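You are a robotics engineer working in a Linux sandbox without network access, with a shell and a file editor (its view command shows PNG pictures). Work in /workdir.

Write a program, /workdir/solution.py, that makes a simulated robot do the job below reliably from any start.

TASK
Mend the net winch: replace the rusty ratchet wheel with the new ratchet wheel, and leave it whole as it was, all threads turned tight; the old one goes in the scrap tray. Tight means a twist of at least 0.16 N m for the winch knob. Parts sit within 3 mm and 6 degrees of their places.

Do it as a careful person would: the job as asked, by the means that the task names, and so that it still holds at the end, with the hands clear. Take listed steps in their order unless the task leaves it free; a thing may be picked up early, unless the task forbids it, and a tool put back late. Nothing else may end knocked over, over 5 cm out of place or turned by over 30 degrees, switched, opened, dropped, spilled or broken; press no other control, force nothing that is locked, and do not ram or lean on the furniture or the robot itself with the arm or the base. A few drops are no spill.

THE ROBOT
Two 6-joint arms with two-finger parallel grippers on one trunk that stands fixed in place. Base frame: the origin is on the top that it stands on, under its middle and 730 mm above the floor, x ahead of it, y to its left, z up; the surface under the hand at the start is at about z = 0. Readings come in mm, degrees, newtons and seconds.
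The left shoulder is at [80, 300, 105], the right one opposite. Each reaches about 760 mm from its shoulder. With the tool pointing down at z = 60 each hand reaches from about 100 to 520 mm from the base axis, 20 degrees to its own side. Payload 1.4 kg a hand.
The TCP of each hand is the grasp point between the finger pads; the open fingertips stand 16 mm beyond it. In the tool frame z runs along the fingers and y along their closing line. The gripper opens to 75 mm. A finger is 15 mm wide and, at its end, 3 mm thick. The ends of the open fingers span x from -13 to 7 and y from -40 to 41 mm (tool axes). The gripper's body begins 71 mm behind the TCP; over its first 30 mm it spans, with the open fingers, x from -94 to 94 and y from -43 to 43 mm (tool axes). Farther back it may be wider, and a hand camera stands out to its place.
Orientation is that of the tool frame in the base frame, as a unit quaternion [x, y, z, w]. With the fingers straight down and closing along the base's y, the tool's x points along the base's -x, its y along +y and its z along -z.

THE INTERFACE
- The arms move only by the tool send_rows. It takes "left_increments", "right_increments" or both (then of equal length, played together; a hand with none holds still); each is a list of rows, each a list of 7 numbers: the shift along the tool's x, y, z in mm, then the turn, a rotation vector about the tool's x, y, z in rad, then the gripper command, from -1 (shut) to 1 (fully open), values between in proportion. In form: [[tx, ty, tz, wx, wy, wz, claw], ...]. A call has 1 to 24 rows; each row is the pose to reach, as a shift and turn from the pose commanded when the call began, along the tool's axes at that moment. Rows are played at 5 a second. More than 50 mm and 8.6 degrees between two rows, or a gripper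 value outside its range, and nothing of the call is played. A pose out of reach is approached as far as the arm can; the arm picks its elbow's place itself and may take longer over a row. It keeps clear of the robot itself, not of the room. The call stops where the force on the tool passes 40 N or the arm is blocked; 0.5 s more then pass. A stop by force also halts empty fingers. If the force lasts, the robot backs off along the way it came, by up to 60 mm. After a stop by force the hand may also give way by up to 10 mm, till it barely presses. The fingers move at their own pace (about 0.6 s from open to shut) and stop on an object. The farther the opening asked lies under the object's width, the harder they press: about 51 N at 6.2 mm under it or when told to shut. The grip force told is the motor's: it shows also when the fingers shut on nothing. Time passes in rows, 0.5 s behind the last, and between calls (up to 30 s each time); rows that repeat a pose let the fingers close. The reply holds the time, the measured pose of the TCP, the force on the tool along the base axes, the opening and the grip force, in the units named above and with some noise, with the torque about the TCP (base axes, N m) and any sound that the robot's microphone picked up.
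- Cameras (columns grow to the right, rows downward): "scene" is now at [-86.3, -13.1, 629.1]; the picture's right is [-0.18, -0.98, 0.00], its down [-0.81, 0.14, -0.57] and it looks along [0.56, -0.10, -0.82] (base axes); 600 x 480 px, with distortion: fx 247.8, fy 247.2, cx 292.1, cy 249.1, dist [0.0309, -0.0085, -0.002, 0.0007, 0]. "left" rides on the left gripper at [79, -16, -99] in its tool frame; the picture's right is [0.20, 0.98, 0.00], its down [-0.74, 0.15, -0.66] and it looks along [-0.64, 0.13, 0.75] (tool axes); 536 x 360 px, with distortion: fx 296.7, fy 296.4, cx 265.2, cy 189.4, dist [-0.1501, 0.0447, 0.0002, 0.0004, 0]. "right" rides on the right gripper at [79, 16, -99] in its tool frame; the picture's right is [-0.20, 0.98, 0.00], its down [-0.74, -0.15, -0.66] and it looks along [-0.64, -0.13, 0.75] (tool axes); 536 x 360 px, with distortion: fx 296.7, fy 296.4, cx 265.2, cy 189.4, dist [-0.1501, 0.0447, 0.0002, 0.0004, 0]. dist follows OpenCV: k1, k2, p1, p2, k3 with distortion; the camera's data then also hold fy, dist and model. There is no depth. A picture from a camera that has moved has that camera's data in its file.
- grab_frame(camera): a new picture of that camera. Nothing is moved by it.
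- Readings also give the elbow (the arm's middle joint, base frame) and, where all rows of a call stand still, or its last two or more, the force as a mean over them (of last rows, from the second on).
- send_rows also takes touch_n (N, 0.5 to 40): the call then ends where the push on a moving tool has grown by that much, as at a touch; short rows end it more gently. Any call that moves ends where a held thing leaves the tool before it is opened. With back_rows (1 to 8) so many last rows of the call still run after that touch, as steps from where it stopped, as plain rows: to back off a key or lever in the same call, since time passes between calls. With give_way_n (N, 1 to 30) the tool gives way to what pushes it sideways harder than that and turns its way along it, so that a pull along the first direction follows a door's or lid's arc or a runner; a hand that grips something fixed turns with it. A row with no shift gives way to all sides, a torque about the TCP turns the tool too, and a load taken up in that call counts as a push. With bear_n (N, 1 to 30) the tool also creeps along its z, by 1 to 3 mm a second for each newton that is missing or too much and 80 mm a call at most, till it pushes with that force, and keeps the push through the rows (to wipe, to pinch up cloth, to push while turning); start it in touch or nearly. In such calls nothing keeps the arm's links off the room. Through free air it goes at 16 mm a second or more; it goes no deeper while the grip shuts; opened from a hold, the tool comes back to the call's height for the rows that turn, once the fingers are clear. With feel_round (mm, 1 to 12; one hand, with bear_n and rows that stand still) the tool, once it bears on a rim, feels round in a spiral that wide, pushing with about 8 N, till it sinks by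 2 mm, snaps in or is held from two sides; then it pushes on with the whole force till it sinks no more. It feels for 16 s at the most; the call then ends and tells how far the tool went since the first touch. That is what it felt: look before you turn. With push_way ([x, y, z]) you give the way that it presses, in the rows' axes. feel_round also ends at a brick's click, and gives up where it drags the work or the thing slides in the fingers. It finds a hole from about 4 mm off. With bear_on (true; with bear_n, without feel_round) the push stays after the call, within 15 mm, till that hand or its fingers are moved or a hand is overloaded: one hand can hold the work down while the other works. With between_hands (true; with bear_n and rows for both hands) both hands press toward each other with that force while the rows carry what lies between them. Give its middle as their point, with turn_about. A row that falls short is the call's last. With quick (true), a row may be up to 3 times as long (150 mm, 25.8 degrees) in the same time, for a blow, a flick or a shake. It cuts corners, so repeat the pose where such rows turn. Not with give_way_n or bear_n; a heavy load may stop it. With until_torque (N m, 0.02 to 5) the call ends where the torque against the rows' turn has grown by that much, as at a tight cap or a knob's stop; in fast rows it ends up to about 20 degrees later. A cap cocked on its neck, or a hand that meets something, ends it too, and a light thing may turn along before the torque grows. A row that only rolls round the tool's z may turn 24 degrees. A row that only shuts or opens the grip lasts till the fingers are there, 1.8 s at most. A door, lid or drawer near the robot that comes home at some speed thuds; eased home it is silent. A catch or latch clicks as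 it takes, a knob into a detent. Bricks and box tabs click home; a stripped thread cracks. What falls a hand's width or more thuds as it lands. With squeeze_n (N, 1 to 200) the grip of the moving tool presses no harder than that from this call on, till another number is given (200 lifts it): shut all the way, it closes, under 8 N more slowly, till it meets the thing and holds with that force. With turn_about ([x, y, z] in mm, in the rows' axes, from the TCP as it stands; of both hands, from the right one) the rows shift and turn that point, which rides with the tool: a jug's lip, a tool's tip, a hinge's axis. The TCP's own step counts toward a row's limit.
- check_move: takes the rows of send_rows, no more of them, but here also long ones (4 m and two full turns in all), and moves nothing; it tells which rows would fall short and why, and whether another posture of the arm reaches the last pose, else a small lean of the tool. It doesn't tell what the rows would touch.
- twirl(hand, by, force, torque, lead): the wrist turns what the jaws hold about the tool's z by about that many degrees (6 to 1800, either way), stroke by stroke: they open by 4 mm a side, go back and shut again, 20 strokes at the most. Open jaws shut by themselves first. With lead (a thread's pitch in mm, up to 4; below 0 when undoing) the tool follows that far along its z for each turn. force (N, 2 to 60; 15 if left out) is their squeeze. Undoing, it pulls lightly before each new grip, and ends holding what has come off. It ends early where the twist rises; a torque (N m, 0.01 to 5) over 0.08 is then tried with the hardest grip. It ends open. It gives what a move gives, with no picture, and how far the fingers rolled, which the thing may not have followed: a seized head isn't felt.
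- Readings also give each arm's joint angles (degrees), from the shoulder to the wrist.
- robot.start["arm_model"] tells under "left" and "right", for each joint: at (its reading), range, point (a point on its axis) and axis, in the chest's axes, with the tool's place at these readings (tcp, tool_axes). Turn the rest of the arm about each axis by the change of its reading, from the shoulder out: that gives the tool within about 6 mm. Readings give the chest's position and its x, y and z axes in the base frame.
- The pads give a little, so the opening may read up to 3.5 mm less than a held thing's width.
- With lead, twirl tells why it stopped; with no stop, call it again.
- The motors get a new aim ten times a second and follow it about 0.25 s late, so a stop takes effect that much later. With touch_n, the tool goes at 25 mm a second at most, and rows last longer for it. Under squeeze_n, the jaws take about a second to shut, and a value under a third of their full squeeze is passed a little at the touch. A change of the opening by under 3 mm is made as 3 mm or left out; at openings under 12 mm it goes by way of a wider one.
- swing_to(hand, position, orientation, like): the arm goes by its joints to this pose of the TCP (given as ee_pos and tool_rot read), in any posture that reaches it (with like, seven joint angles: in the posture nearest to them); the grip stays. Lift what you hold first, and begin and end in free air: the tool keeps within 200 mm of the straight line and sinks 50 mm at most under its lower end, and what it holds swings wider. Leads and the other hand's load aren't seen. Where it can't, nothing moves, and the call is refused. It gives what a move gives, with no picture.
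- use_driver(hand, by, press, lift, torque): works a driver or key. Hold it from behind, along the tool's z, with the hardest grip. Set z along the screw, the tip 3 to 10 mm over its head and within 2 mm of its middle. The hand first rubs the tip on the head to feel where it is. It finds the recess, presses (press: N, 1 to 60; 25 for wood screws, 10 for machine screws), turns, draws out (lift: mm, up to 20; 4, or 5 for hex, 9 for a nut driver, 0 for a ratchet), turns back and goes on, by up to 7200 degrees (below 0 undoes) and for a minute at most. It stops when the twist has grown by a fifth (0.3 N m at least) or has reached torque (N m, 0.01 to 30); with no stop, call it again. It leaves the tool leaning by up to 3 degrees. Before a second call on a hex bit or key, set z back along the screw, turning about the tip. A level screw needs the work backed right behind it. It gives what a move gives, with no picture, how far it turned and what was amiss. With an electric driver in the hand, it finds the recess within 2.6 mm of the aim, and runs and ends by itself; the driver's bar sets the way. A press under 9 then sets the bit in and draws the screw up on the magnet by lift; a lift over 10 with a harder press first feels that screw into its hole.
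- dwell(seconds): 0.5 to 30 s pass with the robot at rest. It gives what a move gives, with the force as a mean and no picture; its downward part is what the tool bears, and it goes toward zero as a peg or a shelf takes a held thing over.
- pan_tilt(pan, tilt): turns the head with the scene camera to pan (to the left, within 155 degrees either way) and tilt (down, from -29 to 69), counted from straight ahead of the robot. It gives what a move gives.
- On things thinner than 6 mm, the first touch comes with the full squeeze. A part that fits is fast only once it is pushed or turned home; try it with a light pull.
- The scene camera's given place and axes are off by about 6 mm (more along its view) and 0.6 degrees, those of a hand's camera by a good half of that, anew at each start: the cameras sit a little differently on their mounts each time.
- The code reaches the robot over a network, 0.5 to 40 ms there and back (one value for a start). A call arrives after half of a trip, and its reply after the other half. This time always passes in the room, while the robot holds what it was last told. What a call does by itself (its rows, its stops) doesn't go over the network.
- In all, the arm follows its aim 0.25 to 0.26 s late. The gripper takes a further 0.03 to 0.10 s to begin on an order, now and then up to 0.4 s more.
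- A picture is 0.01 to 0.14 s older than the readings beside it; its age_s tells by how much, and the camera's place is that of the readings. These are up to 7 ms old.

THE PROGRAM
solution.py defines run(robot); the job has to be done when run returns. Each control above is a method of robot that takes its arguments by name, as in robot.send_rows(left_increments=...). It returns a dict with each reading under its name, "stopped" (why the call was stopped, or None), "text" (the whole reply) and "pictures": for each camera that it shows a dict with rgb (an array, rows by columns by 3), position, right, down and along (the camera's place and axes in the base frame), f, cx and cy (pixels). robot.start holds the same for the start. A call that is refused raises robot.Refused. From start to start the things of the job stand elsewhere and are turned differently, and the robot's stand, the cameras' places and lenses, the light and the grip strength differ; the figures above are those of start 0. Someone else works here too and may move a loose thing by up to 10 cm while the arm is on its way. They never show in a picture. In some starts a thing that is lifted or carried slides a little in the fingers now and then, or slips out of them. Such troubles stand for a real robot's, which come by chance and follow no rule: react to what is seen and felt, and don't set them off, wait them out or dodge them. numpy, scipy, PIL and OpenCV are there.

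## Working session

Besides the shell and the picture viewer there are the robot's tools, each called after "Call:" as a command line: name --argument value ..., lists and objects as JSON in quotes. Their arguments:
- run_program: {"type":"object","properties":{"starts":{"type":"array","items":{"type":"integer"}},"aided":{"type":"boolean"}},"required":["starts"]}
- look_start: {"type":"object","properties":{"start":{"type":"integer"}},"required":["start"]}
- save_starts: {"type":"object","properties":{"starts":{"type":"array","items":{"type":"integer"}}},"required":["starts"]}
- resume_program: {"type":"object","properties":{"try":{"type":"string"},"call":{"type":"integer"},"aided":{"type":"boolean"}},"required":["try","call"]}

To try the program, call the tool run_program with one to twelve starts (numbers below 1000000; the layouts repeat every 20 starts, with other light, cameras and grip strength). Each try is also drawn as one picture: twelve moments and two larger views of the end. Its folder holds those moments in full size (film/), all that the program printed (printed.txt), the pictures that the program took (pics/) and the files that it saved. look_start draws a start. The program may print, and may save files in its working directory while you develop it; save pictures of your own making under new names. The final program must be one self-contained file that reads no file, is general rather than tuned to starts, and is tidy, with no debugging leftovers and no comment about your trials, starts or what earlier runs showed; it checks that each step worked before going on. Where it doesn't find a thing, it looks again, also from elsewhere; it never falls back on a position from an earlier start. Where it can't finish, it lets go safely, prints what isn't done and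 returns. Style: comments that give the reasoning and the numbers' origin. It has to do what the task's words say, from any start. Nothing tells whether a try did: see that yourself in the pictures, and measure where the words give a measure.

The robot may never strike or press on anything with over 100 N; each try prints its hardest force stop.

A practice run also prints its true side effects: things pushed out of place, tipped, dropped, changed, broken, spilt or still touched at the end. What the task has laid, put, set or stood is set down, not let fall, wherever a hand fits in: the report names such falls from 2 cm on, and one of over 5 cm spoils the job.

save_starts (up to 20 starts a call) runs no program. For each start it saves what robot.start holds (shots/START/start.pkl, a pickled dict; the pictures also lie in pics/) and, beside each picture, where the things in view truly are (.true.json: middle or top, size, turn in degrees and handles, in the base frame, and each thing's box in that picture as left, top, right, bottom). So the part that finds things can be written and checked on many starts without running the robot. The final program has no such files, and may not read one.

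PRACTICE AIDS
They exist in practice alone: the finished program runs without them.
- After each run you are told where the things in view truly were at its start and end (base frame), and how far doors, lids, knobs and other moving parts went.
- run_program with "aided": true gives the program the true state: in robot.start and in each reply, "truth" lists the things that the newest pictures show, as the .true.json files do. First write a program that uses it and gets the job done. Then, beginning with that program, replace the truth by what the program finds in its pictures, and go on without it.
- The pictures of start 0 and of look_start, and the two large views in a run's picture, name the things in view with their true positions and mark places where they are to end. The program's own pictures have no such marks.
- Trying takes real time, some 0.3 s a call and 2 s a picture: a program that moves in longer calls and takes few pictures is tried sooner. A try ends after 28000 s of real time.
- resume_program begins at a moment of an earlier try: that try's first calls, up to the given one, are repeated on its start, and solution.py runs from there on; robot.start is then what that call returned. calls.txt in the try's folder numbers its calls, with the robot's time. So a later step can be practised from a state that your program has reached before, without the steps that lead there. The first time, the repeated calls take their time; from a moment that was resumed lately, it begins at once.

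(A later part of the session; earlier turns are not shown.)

```bash
cd /workdir && cat src/5_*
```

```text
# ---------------------------------------------------------------- where things are

SEEN = 0.25  # support from which a fit is trusted: right ones get 0.3 to 0.8, wrong ones under 0.15
STEP = 4.0  # of the overhead map
MAP = np.stack(np.meshgrid(np.arange(60, 540, STEP), np.arange(-560, 460, STEP), [0.0], indexing='ij'), -1)[:, :, 0]


def mean_over(values, shown, inner, outer):
    """Mean of a map's values over a ring round each cell, and the share of that ring that shows."""
    steps = np.arange(-int(outer / STEP), int(outer / STEP) + 1) * STEP
    radius = np.hypot(*np.meshgrid(steps, steps))
    ring = ((radius >= inner) & (radius <= outer)).astype(float)
    total, count = (cv2.filter2D(x * shown, -1, ring, borderType=cv2.BORDER_CONSTANT) for x in (1.0 * values, 1.0))
    return total / np.maximum(count, 1), np.abs(count) / ring.sum()


class Bench:
    """The hands and the things. The scene camera tells roughly where a thing is, the hand cameras exactly."""

    def __init__(self, robot):
        self.robot = robot
        self.hands = Hand(robot, 'left'), Hand(robot, 'right')
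        self.table = Body([Prism(rect(-300, 1200, -1200, 1200), -20, 0, 'wood', weight=0)], Pose())
        self.board = Body([Prism(rect(-150, 150, -330, 330), BOARD_TOP - 0.1, BOARD_TOP, 'board')], Pose())
        self.plate = Part('winch', plate_shape(), 90, 360)
        self.tray = Part('scrap tray', tray_shape(), 62, 90)
        # Tilts of 25 degrees and more keep the gripper's body off the shaft's top while it holds a low part.
        wheel = dict(radius=40, period=90, seat=35, width=21, low=9.5, depth=6, tilts=(27, 33, 38), weight=2.0)
        self.old = Part('rusty wheel', wheel_shape('rust', 'rust'), centre=(0, 0, 5), **wheel)
        self.new = Part('new wheel', wheel_shape('steel', 'bright'), centre=(0, 0, 5), **wheel)
        self.drum = Part('drum', drum_shape(), 27.5, 360, seat=41, bore=17, width=54, low=22, depth=13,
                         tilts=(36, 42, 30), weight=5.4, centre=(8, 0, 45))
        self.crank = Part('crank', crank_shape(), 23, 360, seat=54.3)
        self.knob = Part('knob', knob_shape(), 17.5, 0, seat=115, width=35, low=4.5, depth=5,
                         tilts=(12, 18, 24, 30), weight=0.2, centre=(0, 0, 7))
        self.parts = self.plate, self.tray, self.old, self.new, self.drum, self.crank, self.knob

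    def known(self):
        return [part for part in self.parts if part.place]

    def other(self, hand):
        return self.hands[hand is self.hands[0]]

    def riding(self, pose):
        """The parts that move with a pose."""
        return [part for part in self.known() if pose in part.pose.chain()]

    def scene(self):
        return [self.table, self.board, *self.known(), *[b for hand in self.hands for b in (hand.body, *hand.links())]]

    def in_tray(self, p):
        return self.tray.place and np.all(np.abs((p - self.tray.at()) @ self.tray.pose.R)[:2] < 45)

    def floor(self, p):
        """Height of what lies under a point: the board, the tray's floor or the table."""
        if self.in_tray(p):
            return self.tray.at()[2] + TRAY_FLOOR
        return BOARD_TOP if self.inset(p) > 0 else 0.0

    def inset(self, p):
        """How far points lie inside the board's outline."""
        return ([150, 330] - np.abs((p - self.board.at()) @ self.board.pose.R)[..., :2]).min(-1)

    def in_reach(self, p):
        """Whether points lie on the board or close by. Behind it stands a leaflet with pictures of the parts."""
        return (self.inset(p) > -70) & (p[..., 0] < self.board.at()[0] + 165)

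    def seat(self, part, yaw=0.0, z=None):
        """Note that a part is on the winch, at that yaw from the plate's; in its seat unless a height is given."""
        part.pose.parent, part.place = (self.drum if part is self.crank else self.plate).pose, 'winch'
        part.pose.p, part.pose.R = (part.seat if z is None else z) * UP, rz(yaw)

    def seated(self, part):
        return part.place == 'winch' and part is not self.knob and abs(part.pose.p[2] - part.seat) < 3

    def keyed(self):
        """The parts on the winch whose turn counts: the new wheel, and the drum with its crank."""
        return [part for part in (self.new, self.drum) if part.place == 'winch']

    def askew(self):
        """Degrees by which each of those is turned from how it belongs."""
        return np.array([wrap(part.yaw() - self.plate.yaw(), part.period) for part in self.keyed()])

    def stand(self, part, p, yaw):
        """Note that a part stands loose at p."""
        part.place = None
        z = 0.0 if part is self.plate else self.floor(p)
        part.pose.p, part.pose.R, part.pose.parent, part.place = np.r_[p[:2], z], rz(yaw), None, 'loose'

    # ------------------------------------------------------------ the scene camera

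    def overview(self):
        pic = self.robot.grab_frame(camera='scene')['pictures']['scene']
        return View(pic, camera_pose(pic))

    def find_board(self, view):
        self.board.pose.p, best = np.array([310.0, -60, 0]), (0, None, 0)
        shifts, scene = square(240, 5), [self.table, self.board]
        shifts = shifts[np.abs(shifts[:, 0]) <= 90]
        for yaw in range(-12, 13, 2):
            self.board.pose.R = rz(yaw)
            scores = search(view, [self.board], scene, shifts, px=12, width=2.5)
            best = max(best, (scores.max(), scores.argmax(), yaw), key=lambda b: b[0])
        self.board.pose.p, self.board.pose.R = self.board.pose.p + shifts[best[1]], rz(best[2])
        sets, _ = fit([(view, self.board)], self.scene(), {self.board.pose: doubt((20, 20, 0.01), (0.01, 0.01, 5))})
        return support(sets, self.board) > SEEN

    def suspects(self, view, part):
        """Up to three places, the likeliest first, where a blob of the part's colour and size is to be seen."""
        X = MAP + (BOARD_TOP + min(part.points[:, 2].max() / 2, 15)) * UP
        uv, rays = view.project(X), (X - view.eye()).reshape(-1, 3)
        logs = np.log(view.sample(uv) + 10)
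        chroma = logs - logs.mean(-1, keepdims=True)
        others = [body for body in self.scene()[2:] if body not in self.riding(part.pose)]
        hidden = (cast(others, view.eye(), unit(rays))[1] >= 0).reshape(X.shape[:2])
        shown = view.inside(uv) & ~cv2.dilate(hidden.astype(np.uint8), np.ones((5, 5))).astype(bool)
        inset = self.inset(X)
        board = np.median(logs[shown & (inset > 15)], axis=0)
        # Hues are taken against the board's, which cancels the colour cast.
        chroma -= board - board.mean()
        if part is self.plate:
            like = chroma[..., 2] - chroma[..., 0] > 0.3
        elif part is self.tray:
            like = chroma[..., 0] - chroma[..., 1] > 0.7
        else:
            # Neither board nor wood, nor the blend of the two along the board's edge.
            wood = np.median(chroma[shown & (inset < -10) & (inset > -40)], axis=0)
            blend = np.where(inset > 8, 0, np.clip(chroma @ wood / (wood @ wood), np.where(inset < -8, 0.7, 0), 1.4))
            odd = np.linalg.norm(chroma - blend[..., None] * wood, axis=-1)
            shade = np.where(inset > 8, np.abs((logs - board).mean(-1)), 0)
            like = np.clip((np.hypot(odd, 0.12 * shade) - 0.025) / 0.03, 0, 1)
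        inside, share = mean_over(like, shown, 0, 0.9 * part.radius)
        score = (inside - 0.7 * mean_over(like, shown, 1.3 * part.radius, 1.7 * part.radius)[0]) * share ** 0.3
        score[~self.in_reach(X)] = 0
        places = []
        while len(places) < 3 and score.max() > 0.25:
            places.append(MAP[np.unravel_index(score.argmax(), score.shape)])
            score[apart(MAP, places[-1]) < 2 * part.radius] = 0
        return places

    def scan(self, view, part, reach, yaws):
        """Shift and turn a loose part to where its edges match the picture best."""
        bodies, scene, start, best = self.riding(part.pose), self.scene(), part.pose.R, (-1, None, None)
        pixel = np.linalg.norm(part.at() - view.eye()) / view.f
        step = max(1.2 * pixel, reach / 30)
        shifts = square(reach, step)
        shifts = shifts[self.in_reach(part.at() + shifts) | (np.abs(shifts).sum(1) == 0)]
        for yaw in yaws:
            part.pose.R = rz(yaw) @ start
            scores = search(view, bodies, scene, shifts, px=5, width=max(1.5, 0.7 * step / pixel))
            best = max(best, (scores.max(), shifts[scores.argmax()], part.pose.R), key=lambda b: b[0])
        part.pose.p, part.pose.R = part.pose.p + best[1], best[2]

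    def spot(self, view, part, not_at=()):
        """Find a loose part in a picture of the scene camera: by its colour, then by its edges."""
        before, part.place = (part.pose.p, part.pose.R), None
        for place in self.suspects(view, part):
            if any(apart(place, p) < 25 for p in not_at):
                continue
            self.stand(part, place, part.yaw())
            self.scan(view, part, part.radius, [0])
            if part.period:
                self.scan(view, part, 6, np.arange(0, part.period, 4))
            bodies, free = self.riding(part.pose), {part.pose: doubt((8, 8, 0.01), (0.01, 0.01, 8))}
            sets, _ = fit([(view, body) for body in bodies], self.scene(), free, reaches=(5, 4, 3))
            if support(sets, *bodies) > SEEN and self.in_reach(part.at()):
                return True
        (part.pose.p, part.pose.R), part.place = before, None
        return False

    def survey(self):
        """Find the board, the winch and the tray; the head turns if they are not all in view."""
        for part in (self.old, self.drum, self.crank, self.knob):
            self.seat(part)
        for pan in (None, 0, 20, -20):
            if pan is not None:
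                self.robot.pan_tilt(pan=pan, tilt=56)
            view = self.overview()
            if self.find_board(view) and self.spot(view, self.plate) and self.spot(view, self.tray):
                self.spot(view, self.new)  # an arm may hide it for now
                return
        raise Trouble('the winch, its board or the tray is not to be seen')

    # ------------------------------------------------------------ the hand cameras

    def align(self, hand, view, covariance):
        """Turn the hand's estimate about its camera till the winch lies roughly where the picture has it."""
        eye, axes = view.pose.world()
        to = self.plate.at() + 60 * UP - eye
        J = np.c_[np.eye(3), np.cross(np.eye(3), eye + to - hand.tool.p).T]
        reach = np.clip(3 * np.sqrt(np.trace(J @ covariance @ J.T)), 6, 60)
        shifts = square(reach, 1.5) @ axes.T
        shift = shifts[search(view, self.riding(self.plate.pose), self.scene(), shifts).argmax()]
        turn = rotvec(np.cross(unit(to + shift), unit(to)))
        hand.tool.p, hand.tool.R = eye + turn @ (hand.tool.p - eye), turn @ hand.tool.R

    def slide(self, hand, view):
        """Shift and turn the load between the pads to where its edges match best."""
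        pose, best = hand.load.pose, (-1, None, None)
        shifts, start = square(16, 1.0)[:, [0, 2, 1]], pose.R
        for turn in np.radians(np.arange(-15, 16, 5)):
            pose.R = rotvec([0, turn, 0]) @ start
            scores = search(view, self.riding(hand.tool), self.scene(), shifts @ hand.tool.R.T, width=2)
            best = max(best, (scores.max(), shifts[scores.argmax()], pose.R), key=lambda b: b[0])
        pose.p, pose.R = pose.p + best[1], best[2]

    def freedom(self, part):
        """How far a part may be from where it is thought to be."""
        if part is self.plate:
            return doubt((0.7, 0.7, 0.01), (0.01, 0.01, 0.5))  # it stands loose and is easily nudged
        if part.place == 'hand':
            return doubt((2.5, 0.7, 2.5), (1.5, 3, 1.5))
        if part is self.crank:
            return doubt((0.4, 0.4, 0.15), (0.2, 0.2, 0.001))  # the drum is round: its yaw is the crank's
        if part.place == 'winch':
            return doubt((0.4, 0.4, 0.15 if self.seated(part) else 2), (0.2, 0.2, 3))  # the play of bores and squares
        return doubt((10, 10, 0.3), (0.1, 0.1, 10))

    def look(self, *hands, seek=None):
        """Fit the models to new pictures of those hands' cameras, and return the parts that were seen.

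        It corrects the hands' poses, the winch if it is in view, the hands' loads and the part sought.
        """
        views = {hand: hand.picture() for hand in hands}
        free = {hand.tool: hand.before_look() for hand in hands}
        marks = self.plate.at() + np.outer([60, 100 if self.drum.place == 'winch' else 60], UP)
        facing = [hand for hand, view in views.items() if view.inside(view.project(marks), 20).any()
                  and np.linalg.norm(marks[0] - view.eye()) < 420]  # farther off, its edges blur together
        heads = [self.plate] * bool(facing) + [hand.load for hand in hands if hand.load]
        if seek and seek.place == 'loose' and seek not in heads:
            heads.append(seek)
        groups = {head: self.riding(head.pose) for head in heads}
        parts = [part for group in groups.values() for part in group]
        free.update({part.pose: self.freedom(part) for part in parts})
        before = {pose: (pose.p, pose.R) for pose in free}
        expected = dict(before)
        for part in parts:
            if part.place == 'winch':
                z = part.seat if self.seated(part) else part.pose.p[2]
                expected[part.pose] = z * UP, rz(heading(part.pose.R[:, 0]))
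        targets = [(view, part) for hand, view in views.items() for part in parts
                   if hand in facing or part not in groups.get(self.plate, ())]
        for hand in facing:
            self.align(hand, views[hand], free[hand.tool])
        missing = [head for head in heads if head is seek]
        # What is not found near its place is sought as far off as someone may have moved it.
        for reach in (25, 115):
            for head in missing:
                head.pose.p, head.pose.R = before[head.pose]
                if head.place == 'hand':
                    holder = next(hand for hand in hands if hand.load is head)
                    self.slide(holder, views[holder])
                else:
                    self.sweep(views[facing[0] if head is self.plate else hands[0]], head, reach)
                    free[head.pose] = doubt((10, 10, 0.01 if head is self.plate else 0.3), (0.01, 0.01, 10))
                expected[head.pose] = head.pose.p, head.pose.R
            rough = missing or min(hand.looks for hand in hands) < 2
            sets, after = fit(targets, self.scene(), free, (12, 8, 5, 3) if rough else (7, 4, 3), expected)
            # It takes more to believe that the whole winch has moved.
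            missing = [head for head in heads
                       if support(sets, *groups[head]) < SEEN * (1.4 if head is self.plate and reach > 50 else 1)]
            if not missing:
                break
        for pose in (part.pose for head in missing for part in groups[head]):
            pose.p, pose.R = before[pose]
        for hand in hands:
            if any(head not in missing and head.place != 'hand' for head in heads):
                hand.after_look(after[hand.tool])
            hand.update()
        found = [part for head in heads if head not in missing for part in groups[head]]
        return {part for part in found if support(sets, part) > SEEN * 0.8}

    def sweep(self, view, part, reach):
        """Search a hand camera's picture for a loose part within that reach, and find how it is turned."""
        yaw, wheel = part.yaw(), part in (self.old, self.new)
        self.scan(view, part, reach, (0, 7.5, 15) if wheel else [0])
        if wheel:
            # The teeth look the same every 22.5 degrees; once they are matched, the hub alone decides.
            self.scan(view, part, 4, np.arange(-10, 11, 2.5))
            fit([(view, part)], self.scene(), {part.pose: doubt((5, 5, 2), (1, 1, 5))}, reaches=(5, 3))
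            self.scan(view, part, 0, np.arange(0, 90, 22.5))
        elif part.period:
            near = reach < 50 or part is self.plate
            self.scan(view, part, 4, np.arange(-30, 31, 5) if near else np.arange(0, part.period, 5))
        self.stand(part, part.at(), yaw + wrap(part.yaw() - yaw, part.period or 360))

    def look_at_turns(self, hand):
        """A look at the winch after its parts may have been turned by up to 10 degrees."""
        self.look(hand)
        for part in self.keyed():
            self.scan(hand.view, part, 0, np.arange(-10, 11, 2))
        return self.look(hand)

    def on_shaft(self, hand, part):
        """Whether a part that was let fall hangs on the shaft; if so, its height and yaw are noted."""
        last, yaw, part.place = part.at(), part.yaw() - self.plate.yaw(), None
        self.look(hand)
        view, best, heights = hand.view, (-1, 0, 0), np.arange(part.seat, SHAFT_TOP)
        for turn in np.arange(-45, 46, 3) if part.period else [0]:
            self.seat(part, yaw + turn)
            scores = search(view, self.riding(part.pose), self.scene(), np.outer(heights - part.seat, UP))
            best = max(best, (scores.max(), yaw + turn, heights[scores.argmax()]))
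        self.seat(part, *best[1:])
        if part in self.look(hand):
            return True
        self.stand(part, last, yaw + self.plate.yaw())
        return False
```

```bash
cd /workdir && cat src/6_*
```

```text
# ---------------------------------------------------------------- choosing grips, places and ways

FREE_AT = 124.0  # height of the knob's foot where its thread ends; above that it only rests on the shaft
CLEAR = SHAFT_TOP + 12  # a part whose foot is this high is off the shaft, for all errors of the arm


class Room:
    """The free space of one hand as things stand. Every point of a thing counts as the top of a column."""

    def __init__(self, bench, hand, ignore=(), alone=False):
        self.hand, self.board = hand, bench.board
        carried, other = bench.riding(hand.tool), bench.other(hand)
        bases = [h.kin.points[0] * [1, 1, 0] + 35 * ahead(a) + 130 * UP for h in bench.hands for a in range(0, 360, 20)]
        self.tops = np.vstack([part.cloud() for part in bench.known() if part not in (*carried, *ignore)] + bases)
        self.arm = None if alone else other.balls(other.q)
        self.load = np.zeros((0, 4))
        for part in carried:
            p, R = part.pose.world()
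            foot = np.vstack([part.points[::2] * [1, 1, 0], 0 * UP]) @ R.T + p
            self.load = np.vstack([self.load, np.c_[(foot - hand.tool.p) @ hand.tool.R, np.full(len(foot), 3.0)]])

    def clearance(self, q):
        centres, radii = self.hand.balls(q, self.load)
        z = centres[:, 2]
        gap = np.hypot(cdist(centres[:, :2], self.tops[:, :2]), np.maximum(z[:, None] - self.tops[:, 2], 0)).min(1)
        # The leaflet leans back from 30 mm behind the board. The board's height is sure, so it gets 12 mm credit.
        behind = ((centres - self.board.at()) @ self.board.pose.R)[:, 0]
        wall = 650 - np.abs(centres - self.board.at())[:, 1]  # a wall may be that near beside the board's middle
        gap = np.minimum.reduce([gap, 180 + z / 4 - behind, wall, z - BOARD_TOP + 12])
        if self.arm:
            gap = np.minimum(gap, (cdist(centres, self.arm[0]) - self.arm[1]).min(1) - 10)
        return (gap - radii).min()

    def admits(self, tip, R, gap=4.0, margin=5.0):
        """Whether a pose is in reach and that far from everything."""
        q = self.hand.solve(tip, R, margin=margin)
        return q is not None and self.clearance(q) >= gap

    def detours(self, q):
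        """That posture, and others above it and drawn back from it, turned towards an easy one if need be."""
        hand = self.hand
        p, R, _ = hand.true_pose(q)
        tip, found = p + R @ TIP, [q]
        bearing = hand.bearing(tip)
        # Heading straight out is easiest on the joints; only an empty hand may change its tilt.
        easy = rz(wrap(bearing + 90 - heading(R[:, 1]))) @ R if hand.load else pointing(bearing, 42)
        steps = (40, 0), (90, 0), (145, 0), (15, 70), (50, 70), (110, 70), (30, 140), (-60, 90)
        for via in [tip + up * UP - back * ahead(bearing) for up, back in steps] + [tip - 60 * R[:, 2]]:
            if via[2] < 240 and hand.distance(via) > 130:
                postures = (hand.solve(via, R @ rotvec(share * logrot(R.T @ easy)), q) for share in (0, 0.3, 0.6, 1))
                found += islice((posture for posture in postures if posture is not None), 1)
        return found

    def rows_between(self, a, b):
        """Rows that the step between two postures takes, at 200 mm and 38 degrees a second."""
        mm, degrees = self.hand.kin.step(a, b)
        return max(mm / 40, degrees / 7.5, np.abs(b - a).max() / 14)

    def way_to(self, goal, onward=()):
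        """The shortest joint path by such detours that keeps 20 mm from everything, less near its ends; or None.

        The robot must also allow the postures that are to follow.
        """
        hand, start = self.hand, self.hand.q
        ends = [(hand.kin.forward(q)[0], self.clearance(q)) for q in (start, goal)]

        def free(q):
            p = hand.kin.forward(q)[0]
            return self.clearance(q) >= min(20, *[gap - 3 + 0.1 * np.linalg.norm(p - end) for end, gap in ends])

        lasts = self.detours(goal)
        routes = [(start, a, b, goal) for a in self.detours(start) for b in lasts]
        timed = [([self.rows_between(a, b) for a, b in zip(route, route[1:])], route) for route in routes]
        refusals = 0
        for rows, route in sorted(timed, key=lambda t: sum(t[0])):
            fine = [q for n, a, b in zip(rows, route, route[1:]) if n > 1e-6
                    for q in np.linspace(a, b, 2 * int(n + 1) + 1)[1:]]  # two postures a row
            if refusals < 6 and all(map(free, fine)):
                if hand.allows([*fine[1::2], goal], onward):
                    return fine[1::2] or [goal]
                refusals += 1
        return None


class Grip:
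    """A way to hold a part: the hand, the tool's heading from the part's yaw, the tool's tilt, and the
    height that the arm must have to spare above the shaft, in case the part slides down in the fingers."""

    def __init__(self, hand, part, offset, tilt, spare=6.0):
        self.hand, self.part, self.offset, self.tilt, self.spare = hand, part, offset, tilt, spare
        # From this far back the fingertips are above the part, wherever someone may have pushed it.
        self.standoff = 110 if part.place == 'loose' and part.weight > 3 else 65 if part.period else 40

    def pose(self, foot, yaw, back=0.0):
        """Fingertip place and tool axes for the part standing there, or so far back along the fingers."""
        t, R = np.radians(self.tilt), pointing(yaw + self.offset, self.tilt)
        height = self.part.low + 6.5 * np.sin(t)  # the fingertips are 13 mm wide
        return foot + height * UP + self.part.depth * np.tan(t) * ahead(yaw + self.offset) - back * R[:, 2], R

    def natural(self, p):
        """The part's yaw at which the tool heads straight away from its shoulder."""
        return self.hand.bearing(p) - self.offset

    def yaw_on_top(self, shaft, yaw):
        """The yaw nearest to the seat's at which the arm can hold the part above the shaft, or None."""
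        if self.hand.solve(*self.pose(shaft + (self.part.seat + 25) * UP, yaw), margin=5) is not None:
            for share in (0, 0.35, 0.7, 1):
                top = yaw + share * wrap(self.natural(shaft) - yaw)
                if self.hand.solve(*self.pose(shaft + (CLEAR + self.spare) * UP, top)) is not None:
                    return top
        return None

    def swing(self, room, shaft):
        """For the knob: how far the hand can turn it to either side of its natural yaw; 0 if under 65 degrees."""
        for half in (100, 90, 80, 72, 65):
            if all(room.admits(*self.pose(shaft + (FREE_AT + 1) * UP, self.natural(shaft) + side * half), margin=3)
                   for side in (-1, 1)):
                return half
        return 0


class Planner:
    def __init__(self, bench):
        self.bench = bench
        self.setbacks = []  # the grips that have failed at the present step: others get their turn

    def at_winch(self, hand):
        """The room for work on the winch: the grips are made to pass its parts, and the other hand makes way."""
        return Room(self.bench, hand, self.bench.riding(self.bench.plate.pose), alone=True)

    def stroke(self, grip):
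        """Half the turn of a stroke on the knob; a grip that just had its 65 degrees surely has 55."""
        return max(grip.swing(self.at_winch(grip.hand), self.bench.plate.at()), 55)

    def seat_yaws(self, grip):
        """The part's yaw in its seat and above the shaft, if that grip can put it on or take it off; or None."""
        part, plate, room = grip.part, self.bench.plate, self.at_winch(grip.hand)
        shaft, natural = plate.at(), grip.natural(plate.at())
        if not part.period:
            yaws = [natural] * bool(grip.swing(room, shaft))
        elif part.place == 'winch':
            yaws = [part.yaw()]
        else:
            yaws = sorted(plate.yaw() + np.arange(0, 360, part.period), key=lambda yaw: abs(wrap(yaw - natural)))[:2]
        for yaw in yaws:
            top = grip.yaw_on_top(shaft, yaw)
            backs = 0, grip.standoff if part.place == 'winch' else 40
            if top is not None and all(room.admits(*grip.pose(shaft + part.seat * UP, yaw, back), margin=3)
                                       for back in backs):
                return yaw, top
        return None

    def grips(self, part, goal):
        """The grips that can take the part from where it is to the winch, the tray or aside; the easiest first."""
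        bench, foot, options = self.bench, part.at(), []
        end = (bench.tray if goal == 'tray' else bench.plate).at()
        # Only to shift it, a flat part may also be taken steeply, which reaches closer to the shoulder.
        shifting = part.place == 'loose' and goal == 'aside' and part is not bench.drum
        tilts = (*part.tilts, 10, 0) if shifting else part.tilts
        for hand in bench.hands:
            straight, far = hand.bearing(foot) - part.yaw(), hand.distance(foot) + hand.distance(end)
            # Wheels by the flats of the hub; the drum with the crank pointing out between the fingers.
            offsets = {90: np.arange(0, 360, 90), 360: np.arange(-36, 37, 12), 0: straight + np.arange(-90, 91, 30)}
            for offset in offsets[part.period]:
                for rank, tilt in enumerate(tilts):
                    cost = abs(wrap(offset - straight)) / 40 + rank / 2 + far / 100
                    cost += part.period == 360 and abs(offset) > 30
                    cost += sum(2 + 4 * ((g.offset, g.tilt) == (offset, tilt)) for g in self.setbacks if g.hand is hand)
                    if abs(wrap(offset - straight)) < 115:
                        options.append((cost, Grip(hand, part, offset, tilt, spare=20)))
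                        options.append((cost + 1.5, Grip(hand, part, offset, tilt)))
        for _, grip in sorted(options, key=lambda option: option[0]):
            hand = grip.hand
            if 'winch' in (part.place, goal) and self.seat_yaws(grip) is None:
                continue
            if goal == 'tray' and hand.solve(*grip.pose(end + 60 * UP, grip.natural(end))) is None:
                continue
            room = Room(bench, hand, bench.riding(part.pose), alone=True)
            if part.place == 'winch' or all(room.admits(*grip.pose(foot, part.yaw(), back))
                                            for back in np.linspace(grip.standoff, 0, 3)):
                yield grip

    def stands(self, grip, places):
        """Those of the places, each with a yaw, at which the hand can set its load down, let go and come back."""
        hand, room, empty = grip.hand, *(Room(self.bench, grip.hand, alone=True) for _ in range(2))
        empty.load = empty.load[:0]
        options = [(k + turn ** 2 / 150, k, turn) for k in range(len(places)) for turn in range(-90, 91, 30)]
        for _, k, turn in sorted(options):
            yaw = grip.natural(places[k]) + turn
            tip, R = hand.carrying_to(places[k], yaw)
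            if (all(room.admits(tip + up * UP, R, gap=7) for up in (0, 45))
                    and all(empty.admits(tip - back * R[:, 2], R, gap=7) for back in (0, 60))):
                yield places[k], yaw

    def free_places(self, grip):
        """Places on the board for a part, best first: far from all else, and out of the hands' ways to the winch."""
        bench, shaft = self.bench, self.bench.plate.at()
        places = square(320, 20) @ bench.board.pose.R.T + bench.board.at() + BOARD_TOP * UP
        places = places[bench.inset(places) > grip.part.radius + 12]
        gap = cdist(places[:, :2], Room(bench, grip.hand).tops[:, :2]).min(1) - grip.part.radius
        ways = [(hand, shaft) for hand in bench.hands] + [(bench.hands[0], bench.tray.at())]
        lanes = np.vstack([np.linspace(hand.kin.points[0], p, 25) for hand, p in ways])
        lane = cdist(places[:, :2], lanes[:, :2]).min(1)
        cost = (apart(places, shaft) + 2 * np.abs(grip.hand.distance(places) - 350)
                + 4 * np.maximum(90 - gap, 0) + 4 * np.maximum(140 - lane, 0))
        if grip.part is bench.knob:
            cost += 3 * np.maximum(places[:, 1] - shaft[1], 0)  # the left side is kept for the drum
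        return [places[k] for k in np.argsort(cost) if gap[k] > 30 and not bench.in_tray(places[k])][:40]
```

```bash
cd /workdir && sed -n 1,300p src/7_*
```

```text
# ---------------------------------------------------------------- the job

PITCH = 1.5  # of the knob's thread, from how the knob rises in the pictures
TIGHT = 0.3  # N m to aim for: about what the knob takes to undo, and safely over the 0.16 asked
ASKEW = 3.5  # the 6 degrees allowed, less what a picture may be wrong by


class Job:
    def __init__(self, robot):
        self.bench = Bench(robot)
        self.planner, self.grip = Planner(self.bench), None

    # ------------------------------------------------------------ getting about

    def travel(self, hand, tip, R, onward=()):
        """Go round all things to a pose, if the robot allows it and the poses that are to follow."""
        goals = [hand.solve(*pose, margin=1) for pose in ((tip, R), *onward)]
        for _ in range(3):
            path = None if any(q is None for q in goals) else Room(self.bench, hand).way_to(goals[0], goals[1:])
            if path is None:
                raise NoWay(f'the {hand.side} hand has no free way to {np.round(tip)}')
            arrived = hand.follow(path)
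            hand.check_hold()
            if arrived:
                return
        raise Trouble(f'the {hand.side} hand keeps being stopped on its way')

    def travel_to_any(self, hand, poses):
        """Go to the first of the poses that is 25 mm from everything and has a way; False if there is none."""
        room = Room(self.bench, hand)
        for tip, R in poses:
            if room.admits(tip, R, gap=25):
                if np.linalg.norm(hand.tip() - tip) < 15 and np.linalg.norm(logrot(R @ hand.tool.R.T)) < 0.15:
                    return True
                with suppress(NoWay):
                    self.travel(hand, tip, R)
                    return True
        return False

    def retire(self, hand):
        """Draw a hand back and outward, where it is out of the other's way and hides little of the board."""
        foot, yaws = hand.kin.points[0] * [1, 1, 0], hand.mirror * np.array([-25, -12, 0, -40])
        poses = [(foot + out * ahead(yaw) + 160 * UP, pointing(yaw, 15)) for out in (240, 280) for yaw in yaws]
        if not self.travel_to_any(hand, poses):
            raise Trouble(f'the {hand.side} hand cannot draw back')

    def watch(self, hand, p, distance=150):
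        """Bring an empty hand to where its camera sees a point from the side, and across the other's view."""
        other, bearing, options = self.bench.other(hand), hand.bearing(p), []
        across = heading(other.tool.R[:, 1]) if other.load else bearing
        for turn in (0, -20, 20, -40, 40, -60, 60):
            # A steep tool sees the point from 60 mm nearer, which helps close to the shoulder.
            for further, tilt in ((0, 25), (35, 25), (70, 25), (-60, 5)):
                cost = abs(turn) + abs(further) + max(abs(wrap(bearing + turn - across, 180)) - 35, 0) * 2
                tip = p * [1, 1, 0] - (distance + further) * ahead(bearing + turn) + 150 * UP
                if hand.distance(tip) > 140:
                    options.append((cost, (tip, pointing(bearing + turn, tilt))))
        return self.travel_to_any(hand, [pose for _, pose in sorted(options, key=lambda option: option[0])])

    def watcher(self, p, distance):
        """The nearest empty hand that can watch a point, brought there; or None."""
        for hand in sorted(self.bench.hands, key=lambda hand: hand.distance(p)):
            if hand.load is None:
                self.retire(self.bench.other(hand))
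                if self.watch(hand, p, distance):
                    return hand
        return None

    def get_bearings(self, hand):
        """Before a hand first comes near anything, it learns from the winch how its readings err."""
        plate = self.bench.plate
        for distance in (150, 170, 130, 190):
            if hand.looks or self.watch(hand, plate.at(), distance) and plate in self.bench.look(hand):
                return
            self.find(plate)
        raise Trouble(f'the {hand.side} hand does not see the winch')

    def find(self, part, not_at=()):
        """Look for a loose part all over the bench: from above with the arms drawn back, then from the hands."""
        bench, last = self.bench, part.at()
        for hand in bench.hands:
            self.retire(hand)
        if bench.spot(bench.overview(), part, not_at):
            return
        for p in [last, *(bench.board.at() + grid((-70, 70), (-220, 0, 220), [0]) @ bench.board.pose.R.T)]:
            bench.stand(part, p, part.yaw())
            hand = self.watcher(p, 90)
            if hand and part in bench.look(hand, seek=part):
                return
        part.place = None
        raise Trouble(f'the {part.name} is nowhere to be seen')

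    # ------------------------------------------------------------ taking and setting down

    def reach_for(self, part, goal):
        """Bring a hand close before a part, for the best grip that the robot has a way to."""
        for grip in self.planner.grips(part, goal):
            self.retire(self.bench.other(grip.hand))
            self.get_bearings(grip.hand)
            before, *onward = (grip.pose(part.at(), part.yaw(), back) for back in np.linspace(grip.standoff, 0, 5))
            with suppress(NoWay):
                self.travel(grip.hand, *before, onward)
                self.grip = grip
                return grip
        raise NoWay(f'no hand can take the {part.name} where it is')

    def approach(self, part, goal):
        """Reach for a part, choosing the grip anew till a look from close by bears it out."""
        bench, not_at = self.bench, []
        for _ in range(8):
            if part.place is None:
                self.find(part, not_at)
            grip = self.reach_for(part, goal)
            p, yaw = part.at(), part.yaw()
            if part not in bench.look(grip.hand, seek=part):
                if part.place == 'winch':
                    raise Slipped(f'the {part.name} is not to be seen on the winch')
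                not_at, part.place = [*not_at, p], None
            elif apart(part.at(), p) < 20 and abs(wrap(part.yaw() - yaw)) < 10:
                return grip
        raise Trouble(f'the {part.name} cannot be approached')

    def take(self, part, goal):
        """Grip a part where it stands; returns the grip once the fingers' opening shows that they hold it."""
        for _ in range(4):
            grip = self.approach(part, goal)
            hand, p, yaw = grip.hand, part.at(), part.yaw()
            hand.move(grip.pose(p, yaw, back=35 if part.period else 20), pace=18)
            seen = self.bench.look(hand, seek=part)
            if part in seen and apart(part.at(), p) < 8 and abs(wrap(part.yaw() - yaw)) < 10:
                tip, R = grip.pose(part.at(), part.yaw())
                if hand.move((tip, R), pace=12):
                    for _ in range(3):
                        if np.linalg.norm(hand.tip() - tip) > 1.6:
                            hand.nudge(tip, R)
                    hand.shut()
                    if abs(hand.opening - part.width) < 3:
                        return grip
                self.planner.setbacks.append(grip)
            self.let_go(hand)
        raise Trouble(f'the fingers do not get hold of the {part.name}')

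    def hold(self, grip, yaw):
        """Note that the part now goes with the hand: the pads have centred it and squared it up."""
        hand, part = grip.hand, grip.part
        part.pose.ride_on(hand.tool)
        part.pose.R = grip.pose(part.at(), yaw)[1].T @ rz(yaw)
        part.pose.p[1], part.place, hand.load = 0, 'hand', part

    def let_go(self, hand):
        """Open the fingers without letting the arm spring, and draw them back."""
        part, hand.load = hand.load, None
        if part:
            part.pose.ride_on(None)
            part.place = 'loose'
        hand.release()
        tip, R = hand.tip(), hand.tool.R
        for back in (60, 45, 30, 20, 12):
            if hand.solve(tip - back * R[:, 2], R, hand.q, margin=0.5) is not None:
                hand.move((tip - back * R[:, 2], R), pace=20)
                return

    def lower(self, hand, p, yaw):
        """Lower the load till its foot rests at about p, and return its height."""
        for deeper in (8, 16):  # aiming 8 mm deeper presses with some 3 to 8 N
            hand.move(hand.carrying_to(p - deeper * UP, yaw), pace=7, free=False)
            hand.check_hold()
            if hand.load.at()[2] > p[2] - deeper + 4:
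                break
        return hand.load.at()[2]

    def bring_over(self, grip, places, height):
        """Carry the load to that height over the first place where it can be stood; returns the place and yaw."""
        hand = grip.hand
        for p, yaw in islice(self.planner.stands(grip, places), 15):
            with suppress(NoWay):
                self.travel(hand, *hand.carrying_to(p + height * UP, yaw), onward=[hand.carrying_to(p, yaw)])
                return p, yaw
        raise Trouble(f'there is no room to set the {grip.part.name} down')

    def put_in_tray(self, grip):
        """Carry the load to the tray's floor, once a look from close by shows the tray there; returns its yaw."""
        bench, hand, tray = self.bench, grip.hand, self.bench.tray
        for _ in range(5):
            p, yaw = self.bring_over(grip, [tray.at() + TRAY_FLOOR * UP], 45)
            if tray not in bench.look(hand, seek=tray):
                self.find(tray)
            elif apart(tray.at(), p) < 30:
                p = tray.at() + TRAY_FLOOR * UP
                hand.move(hand.carrying_to(p + 32 * UP, yaw))
                hand.move(hand.carrying_to(p - 2 * UP, yaw), pace=7, free=False)  # a firm press shifts the light tray
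                return yaw
        raise Trouble('the tray cannot be approached')

    def set_down(self, grip, goal):
        """Carry the load to the tray or to a free place on the board, and stand it there."""
        bench, hand, part = self.bench, grip.hand, grip.part
        if goal == 'tray':
            yaw = self.put_in_tray(grip)
        else:
            p, yaw = self.bring_over(grip, self.planner.free_places(grip), 20)
            self.lower(hand, p, yaw)
        p = part.at()
        self.let_go(hand)
        bench.stand(part, p, yaw)
        if part not in bench.look(hand, seek=part) or goal == 'tray' and not bench.in_tray(part.at()):
            raise Slipped(f'the {part.name} does not stand where it was put')

    # ------------------------------------------------------------ off the shaft and onto it

    def draw_off(self, grip, yaw, top):
        """Slide the held part up the shaft, and go on only when the picture shows it clear of it."""
        hand, part, shaft = grip.hand, grip.part, self.bench.plate.at()
        z = part.at()[2]
        stops = [(z + 25, yaw), (z + 70, top), (CLEAR, top)] if abs(top - yaw) > 1 else [(CLEAR, top)]
        hand.move(*[hand.carrying_to(shaft + z * UP, yaw) for z, yaw in stops], pace=12, free=False)
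        for _ in range(4):
            hand.check_hold()
            if part not in self.bench.look(hand):
                raise Trouble(f'the {part.name} is not to be seen in the hand')
            if part.at()[2] - part.radius * np.sin(np.radians(lean_of(part.pose.world()[1]))) > SHAFT_TOP + 6:
                return
            self.raise_load(hand, CLEAR + 4)
        raise Trouble(f'the {part.name} does not come off the shaft')

    def raise_load(self, hand, z):
        """Lift the load upright to that height; at the end of the arm's reach, leaning the tool outward gains more."""
        p = np.r_[hand.load.at()[:2], z]
        tip, R = hand.carrying_to(p, hand.load.yaw())
        for lean in (0, 4, 8, 12):
            turn = rotvec(np.radians(lean) * np.cross(ahead(hand.bearing(p)), UP))
            pose = p + turn @ (tip - p) + hand.load.radius * np.sin(np.radians(lean)) * UP, turn @ R
            if hand.solve(*pose, hand.q, margin=1) is not None:
                return hand.move(pose, pace=8, free=False)
        raise Trouble(f'the {hand.side} hand cannot lift the {hand.load.name} any higher')

    def off_centre(self, part):
        """Level step from the mouth of a held part's bore to the shaft's axis."""
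        p, R = part.pose.world()
        return (self.bench.plate.at() - p - part.bore * R[:, 2]) * [1, 1, 0]

    def thread_on(self, grip, yaw):
        """Bring the held part's bore over the shaft by sight, and feel it in."""
        bench, hand, part = self.bench, grip.hand, grip.part
        other, touch = bench.other(hand), SHAFT_TOP - part.bore
        # The knob only goes as far as its thread; the others may catch again on the shoulder below that.
        deep = FREE_AT + 4 if part is bench.knob else SHOULDER - part.bore - 7

        def pose(z, aside=0.0):
            return hand.carrying_to(bench.plate.at() + z * UP + aside, yaw)

        def look():
            hand.check_hold()
            for distance in (None, 120, 180, 150):
                if distance is None or self.watch(other, bench.plate.at(), distance):
                    if {bench.plate, part} <= bench.look(hand, other):
                        return
            raise Trouble(f'the {part.name} and the shaft are not both to be seen')

        def rub():
            """Press lightly and go round in a widening spiral; True once the part sinks."""
            look()
            z = part.at()[2]
            spiral = [pose(z - 8, (0.3 + 0.8 * t) * ahead(360 * t)) for t in np.linspace(0, 3, 37)]
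            for first in range(0, 36, 12):
                hand.move(*spiral[first:first + 13], free=False)
                if part.at()[2] < max(z - 3, deep):
                    return True
            return False

        self.travel(hand, *pose(CLEAR + 4))
        self.watch(other, bench.plate.at())
        look()
        for _ in range(6):
            if np.linalg.norm(self.off_centre(part)) > 3:
                hand.move(pose(max(part.at()[2], touch + 5)), pace=8)
            hand.move(pose(touch + 3), pace=5)
            look()
            for _ in range(4):
                if np.linalg.norm(self.off_centre(part)) > 0.35:
                    hand.nudge(*pose(min(part.at()[2], touch + 3)), part.pose.p + part.bore * part.pose.R[:, 2], 0.4)
            # Steps of 12 mm press with 7 N at the most, too little to tilt the part in the fingers.
            while (z := part.at()[2]) > deep:
                hand.move(pose(z - 12), pace=3, free=False)
                hand.check_hold()
                if part.at()[2] > max(z - 4, deep) and not rub():
                    break
            else:
                return self.retire(other)
            hand.move(pose(touch + 6), free=False)
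        raise Trouble(f'the {part.name} does not go on the shaft')

    def slide_home(self, grip, yaw):
        """Run a wheel or the drum down the shaft to its seat."""
        bench, hand, part = self.bench, grip.hand, grip.part
        hand.move(hand.carrying_to(bench.plate.at() + (part.seat + 20) * UP, yaw), pace=8, free=False)
        hand.check_hold()
        bench.look(hand)
        fitting = yaw + wrap(bench.new.yaw() - yaw, 90) if part is bench.drum else yaw
        # The drum's square socket has 3 degrees of play on the hub; off by more, it stops 15 mm short.
```

```bash
cd /workdir && sed -n 300,600p src/7_*
```

```text
        # The drum's square socket has 3 degrees of play on the hub; off by more, it stops 15 mm short.
        seat = bench.plate.at() + part.seat * UP
        for turn in (0, 3, -3, 6, -6, 10, -10):
            hand.move(hand.carrying_to(seat + 19 * UP, fitting + turn), free=False)
            if self.lower(hand, seat, fitting + turn) < part.seat + 4:
                break
        else:
            raise Trouble(f'the {part.name} does not go down to its seat')
        yaw = part.yaw()
        self.let_go(hand)
        bench.seat(part, yaw - bench.plate.yaw())
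        if part not in bench.look_at_turns(hand):
            raise Slipped(f'the {part.name} is not to be seen in its seat')
        self.square_up(part)

    def in_line(self):
        """Whether wheel and crank sit square to the plate; what the play between them leaves cannot be turned out."""
        askew = self.bench.askew()
        return np.abs(askew).max() < ASKEW or abs(askew.mean()) < 1.5

    def square_up(self, part):
        """Turn the wheel, or the drum and with it wheel and crank, till they are in line with the plate."""
        bench = self.bench
        for _ in range(5):
            if self.in_line():
                return
            grip = self.take(part, 'winch')
            turn = -bench.askew().mean()
            grip.hand.move(grip.pose(part.at(), part.yaw() + turn), pace=4, free=False)
            self.let_go(grip.hand)
            for each in bench.keyed():
                bench.seat(each, each.yaw() + turn - bench.plate.yaw())
            bench.look_at_turns(grip.hand)
        raise Trouble(f'the {part.name} stays askew')

    # ------------------------------------------------------------ the knob

    def turning(self, grip, start, end, z, rise=0.0, step=15.0, hop=0.0):
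        """Joint path that turns the fingers about the shaft, between yaws counted from the natural one."""
        hand, shaft, path = grip.hand, self.bench.plate.at(), [grip.hand.q]
        for share in np.linspace(0, 1, int(abs(end - start) / step) + 2):
            height = z + share * rise + hop * min(1, 5 * share, 5 * (1 - share))
            pose = grip.pose(shaft + height * UP, grip.natural(shaft) + start + share * (end - start))
            path.append(hand.solve(*pose, path[-1] if share else None, margin=0))
            if path[-1] is None:
                raise Trouble(f'the {hand.side} hand cannot turn the knob')
        return path[2:]

    def fingers_yaw(self, grip):
        return wrap(heading(grip.hand.tool.R[:, 1]) - 90 - grip.hand.bearing(self.bench.plate.at()))

    def regrip(self, grip, yaw):
        """Rows that open the fingers, swing them round the knob to that yaw, and shut them.

        The soft arm strays in a brisk swing, so the fingers go high and wide, lest they drag the crank along.
        """
        hand, wide, z = grip.hand, claw_for(62), self.bench.knob.at()[2] + 0.5
        aims = hand.lead(self.turning(grip, self.fingers_yaw(grip), yaw, z, step=20, hop=max(FREE_AT - z, 0)))
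        return [hand.aim, *aims, aims[-1], aims[-1]], [wide] * (len(aims) + 2) + [claw_for(self.bench.knob.width - 7)]

    def stroke(self, grip, start, end, press=0.0):
        """Take a new grip on the knob at one yaw and turn it briskly to the other."""
        hand, knob = grip.hand, self.bench.knob
        aims, claws = self.regrip(grip, start)
        z = knob.at()[2]
        rise = min(PITCH * (end - start) / 360, max(FREE_AT - z, 0))
        path = self.turning(grip, start, end, z, rise)
        turn = hand.lead(path, -press * UP, aims[-1]) + hand.lead(path[-1:], 0 * UP, path[-1])
        hand.send(aims + turn, claws + claws[-1:] * len(turn), quick=True)
        self.check_knob(hand)
        knob.pose.p = knob.pose.p + rise * UP

    def check_knob(self, hand):
        if abs(hand.opening - self.bench.knob.width) > 3:
            raise Slipped('the knob is not between the fingers')

    def knob_height(self, hand):
        if self.bench.knob not in self.bench.look(hand):
            raise Slipped('the knob is not to be seen on the shaft')
        return self.bench.knob.at()[2]

    def unscrew(self, grip):
        """Undo the knob till a light pull lifts it."""
        hand, knob, half = grip.hand, grip.part, self.planner.stroke(grip)
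        hand.follow(self.turning(grip, self.fingers_yaw(grip), 45, knob.at()[2], step=6), free=False)
        for count in range(1, 30):
            # The last stroke ends at the natural yaw, where the arm has the height to lift the knob.
            last = (FREE_AT - knob.at()[2]) * 360 / PITCH < half
            self.stroke(grip, -half, 0 if last else half)
            if count % 4 == 0:
                self.knob_height(hand)
            if last:
                # A pull of 4 N lifts a free knob by 9 mm and a held one by under 1 mm.
                tip, R = hand.tip(), hand.tool.R
                hand.move((tip + 10 * UP, R), pace=6, free=False)
                if hand.tip()[2] > tip[2] + 5:
                    knob.pose.p = knob.pose.p + (hand.tip()[2] - tip[2]) * UP
                    return
                hand.move((tip, R), free=False)
        raise Trouble('the knob does not come off its thread')

    def screw_on(self, grip):
        """Run the knob down its thread briskly to within a turn of the crank, then slowly till it is tight."""
        bench, hand, knob = self.bench, grip.hand, grip.part
        z, half = knob.at()[2], self.planner.stroke(grip)
        for count in range(1, 30):
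            spare = (z - knob.seat - 0.8) * 360 / PITCH
            if spare < 60:
                break
            self.stroke(grip, half, half - min(2 * half, spare), press=3 * (z > FREE_AT - 1.5))
            z = knob.at()[2]
            if count % 3 == 0 or z < knob.seat + 2:
                z = self.knob_height(hand)
        else:
            raise Trouble('the knob does not take the thread')
        if not self.in_line():
            self.let_go(hand)
            self.square_up(bench.drum)
            grip = self.take(knob, 'winch')
        self.tighten(grip)
        self.let_go(grip.hand)
        self.watch(grip.hand, bench.plate.at())
        if self.knob_height(grip.hand) > knob.seat + 1.5:
            raise Trouble('the knob jams before it is down')

    def tighten(self, grip):
        """Turn the knob on in steps, ever smaller as its twist rises: by 0.013 N m a degree once it bears."""
        hand, knob, twists, rise = grip.hand, grip.part, [], 0.1
        half = self.planner.stroke(grip)
        for _ in range(8):
            hand.send(*self.regrip(grip, half), quick=True)
            yaw = half
            while yaw > 5 - half:
                step = min(14 if rise < 0.07 else 6 if rise < 0.15 else 2.5, yaw + half)
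                hand.follow(self.turning(grip, yaw, yaw - step, knob.at()[2], step=7.5), free=False)
                self.check_knob(hand)
                # What the wrist shows while the knob runs free is its own friction.
                twists.append(hand.torque[2])
                yaw, rise = yaw - step, twists[-1] - min(np.percentile(twists, 25), 0.2)
                if rise > TIGHT:
                    return
        raise Trouble('the knob does not get tight')

    # ------------------------------------------------------------ the whole job

    def take_off(self, grip):
        """Bring a part that the hand has gripped on the winch up and clear of the shaft."""
        part, shaft = grip.part, self.bench.plate.at()
        if part is self.bench.knob:
            self.unscrew(grip)
        yaw = part.yaw() if part.period else grip.natural(shaft)
        top = grip.yaw_on_top(shaft, yaw)
        self.hold(grip, yaw)
        self.draw_off(grip, yaw, grip.natural(shaft) if top is None else top)

    def put_on(self, grip):
        """Fit the part that the hand holds to the winch."""
        bench, hand, part = self.bench, grip.hand, grip.part
        yaws = self.planner.seat_yaws(grip) or self.planner.seat_yaws(Grip(hand, part, grip.offset, grip.tilt))
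        if yaws is None:
            raise Trouble(f'the {part.name} cannot be brought to the shaft in this grip')
        yaw, top = yaws
        self.thread_on(grip, top)
        if part is bench.knob:
            z = self.lower(hand, bench.plate.at() + FREE_AT * UP, top)
            self.let_go(hand)
            bench.seat(part, z=z)
            self.screw_on(self.take(part, 'winch'))  # the best grip for turning need not be the one for fetching
        else:
            self.slide_home(grip, yaw)

    def carry(self, part, goal):
        """Take a part from where it is to the winch, to the tray, or aside."""
        try:
            grip = self.take(part, goal)
        except NoWay:
            if part.place != 'loose' or goal == 'aside':
                raise
            self.carry(part, 'aside')  # to a handier place first
            grip = self.take(part, goal)
        if part.place == 'loose':
            yaw = part.yaw()
            self.hold(grip, yaw)
            grip.hand.move(grip.hand.carrying_to(part.at() + 25 * UP, yaw), pace=12)
            grip.hand.check_hold()
        elif goal != 'winch':
            self.take_off(grip)
        elif part is self.bench.knob:
            return self.screw_on(grip)
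        else:
            yaw = part.yaw() + wrap(self.bench.plate.yaw() - part.yaw(), part.period)
            self.hold(grip, part.yaw())
            return self.slide_home(grip, yaw)
        return self.put_on(grip) if goal == 'winch' else self.set_down(grip, goal)

    def free_hands(self):
        """Set down what a hand still holds, on the shaft if it is threaded on it, and draw back."""
        for hand in self.bench.hands:
            part, shaft = hand.load, self.bench.plate.at()
            try:
                hand.check_hold()
                if part and apart(part.at(), shaft) < 5 and part.at()[2] + part.bore < SHAFT_TOP - 3:
                    self.lower(hand, shaft + part.seat * UP, part.yaw())
                elif part:
                    if apart(part.at(), shaft) < 50 and part.at()[2] < CLEAR - 4:
                        self.raise_load(hand, CLEAR)
                    self.set_down(self.grip, 'aside')
            except Slipped:
                pass
            except Trouble:
                self.sink(hand)
            if hand.claw < 1:
                self.let_go(hand)

    def sink(self, hand):
        """The last resort with a load: away from the shaft, then straight down till it bears on something."""
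        part, shaft = hand.load, self.bench.plate.at()
        try:
            if part and apart(part.at(), shaft) < 90 and part.at()[2] > SHAFT_TOP:
                hand.move((hand.tip() - 130 * ahead(hand.bearing(shaft)), hand.tool.R), pace=12, free=False)
            while part and part.at()[2] > 0:
                z = part.at()[2]
                hand.move((hand.tip() - 15 * UP, hand.tool.R), pace=8, free=False)
                if part.at()[2] > z - 7:
                    break
        except Trouble as trouble:
            print(f'The {part.name} cannot be set down properly: {trouble}')

    def locate(self, part):
        """After a mishap: see whether the part is on the shaft, or else where it stands."""
        bench, not_at = self.bench, []
        if apart(part.at(), bench.plate.at()) < 30:
            hand = self.watcher(bench.plate.at(), 150)
            if hand and bench.on_shaft(hand, part):
                return
        for _ in range(3):
            if part.place:
                bench.stand(part, part.at(), part.yaw())
                hand = self.watcher(part.at(), 90)
                if hand is None or part in bench.look(hand, seek=part):
                    return
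                not_at.append(part.at())
            self.find(part, not_at)
        raise Trouble(f'the {part.name} does not stand upright anywhere')

    def achieve(self, part, goal):
        """One step of the job, begun anew from where the part is after a slip or any other trouble."""
        self.planner.setbacks, self.grip = [], None
        for attempts_left in range(7, -1, -1):
            try:
                return self.carry(part, goal)
            except Trouble as trouble:
                if not attempts_left:
                    raise
                print(f'Trying again: {trouble}')
                if self.grip and not isinstance(trouble, Slipped):
                    self.planner.setbacks.append(self.grip)
            self.free_hands()
            self.locate(part)
            if part.place == 'loose' and (goal == 'aside' or goal == 'tray' and self.bench.in_tray(part.at())):
                return None

    def work(self, to_do):
        bench = self.bench
        bench.survey()
        for part, goal in ((bench.knob, 'aside'), (bench.drum, 'aside'), (bench.old, 'tray'),
                           (bench.new, 'winch'), (bench.drum, 'winch'), (bench.knob, 'winch')):
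            self.achieve(part, goal)
            to_do.pop(0)


def run(robot):
    job = Job(robot)
    to_do = ['take the knob off', 'take the drum and crank off', 'put the rusty wheel in the tray',
             'fit the new wheel', 'put the drum and crank back', 'screw the knob on tight']
    try:
        job.work(to_do)
    except (Trouble, robot.Refused) as trouble:
        print(f'Stopped: {trouble}')
    try:
        job.free_hands()
        for hand in job.bench.hands:
            job.retire(hand)
    except (Trouble, robot.Refused) as trouble:
        print(f'The hands are not clear: {trouble}')
    print('Not done: ' + ', '.join(to_do) if to_do else 'The winch is mended.')
```

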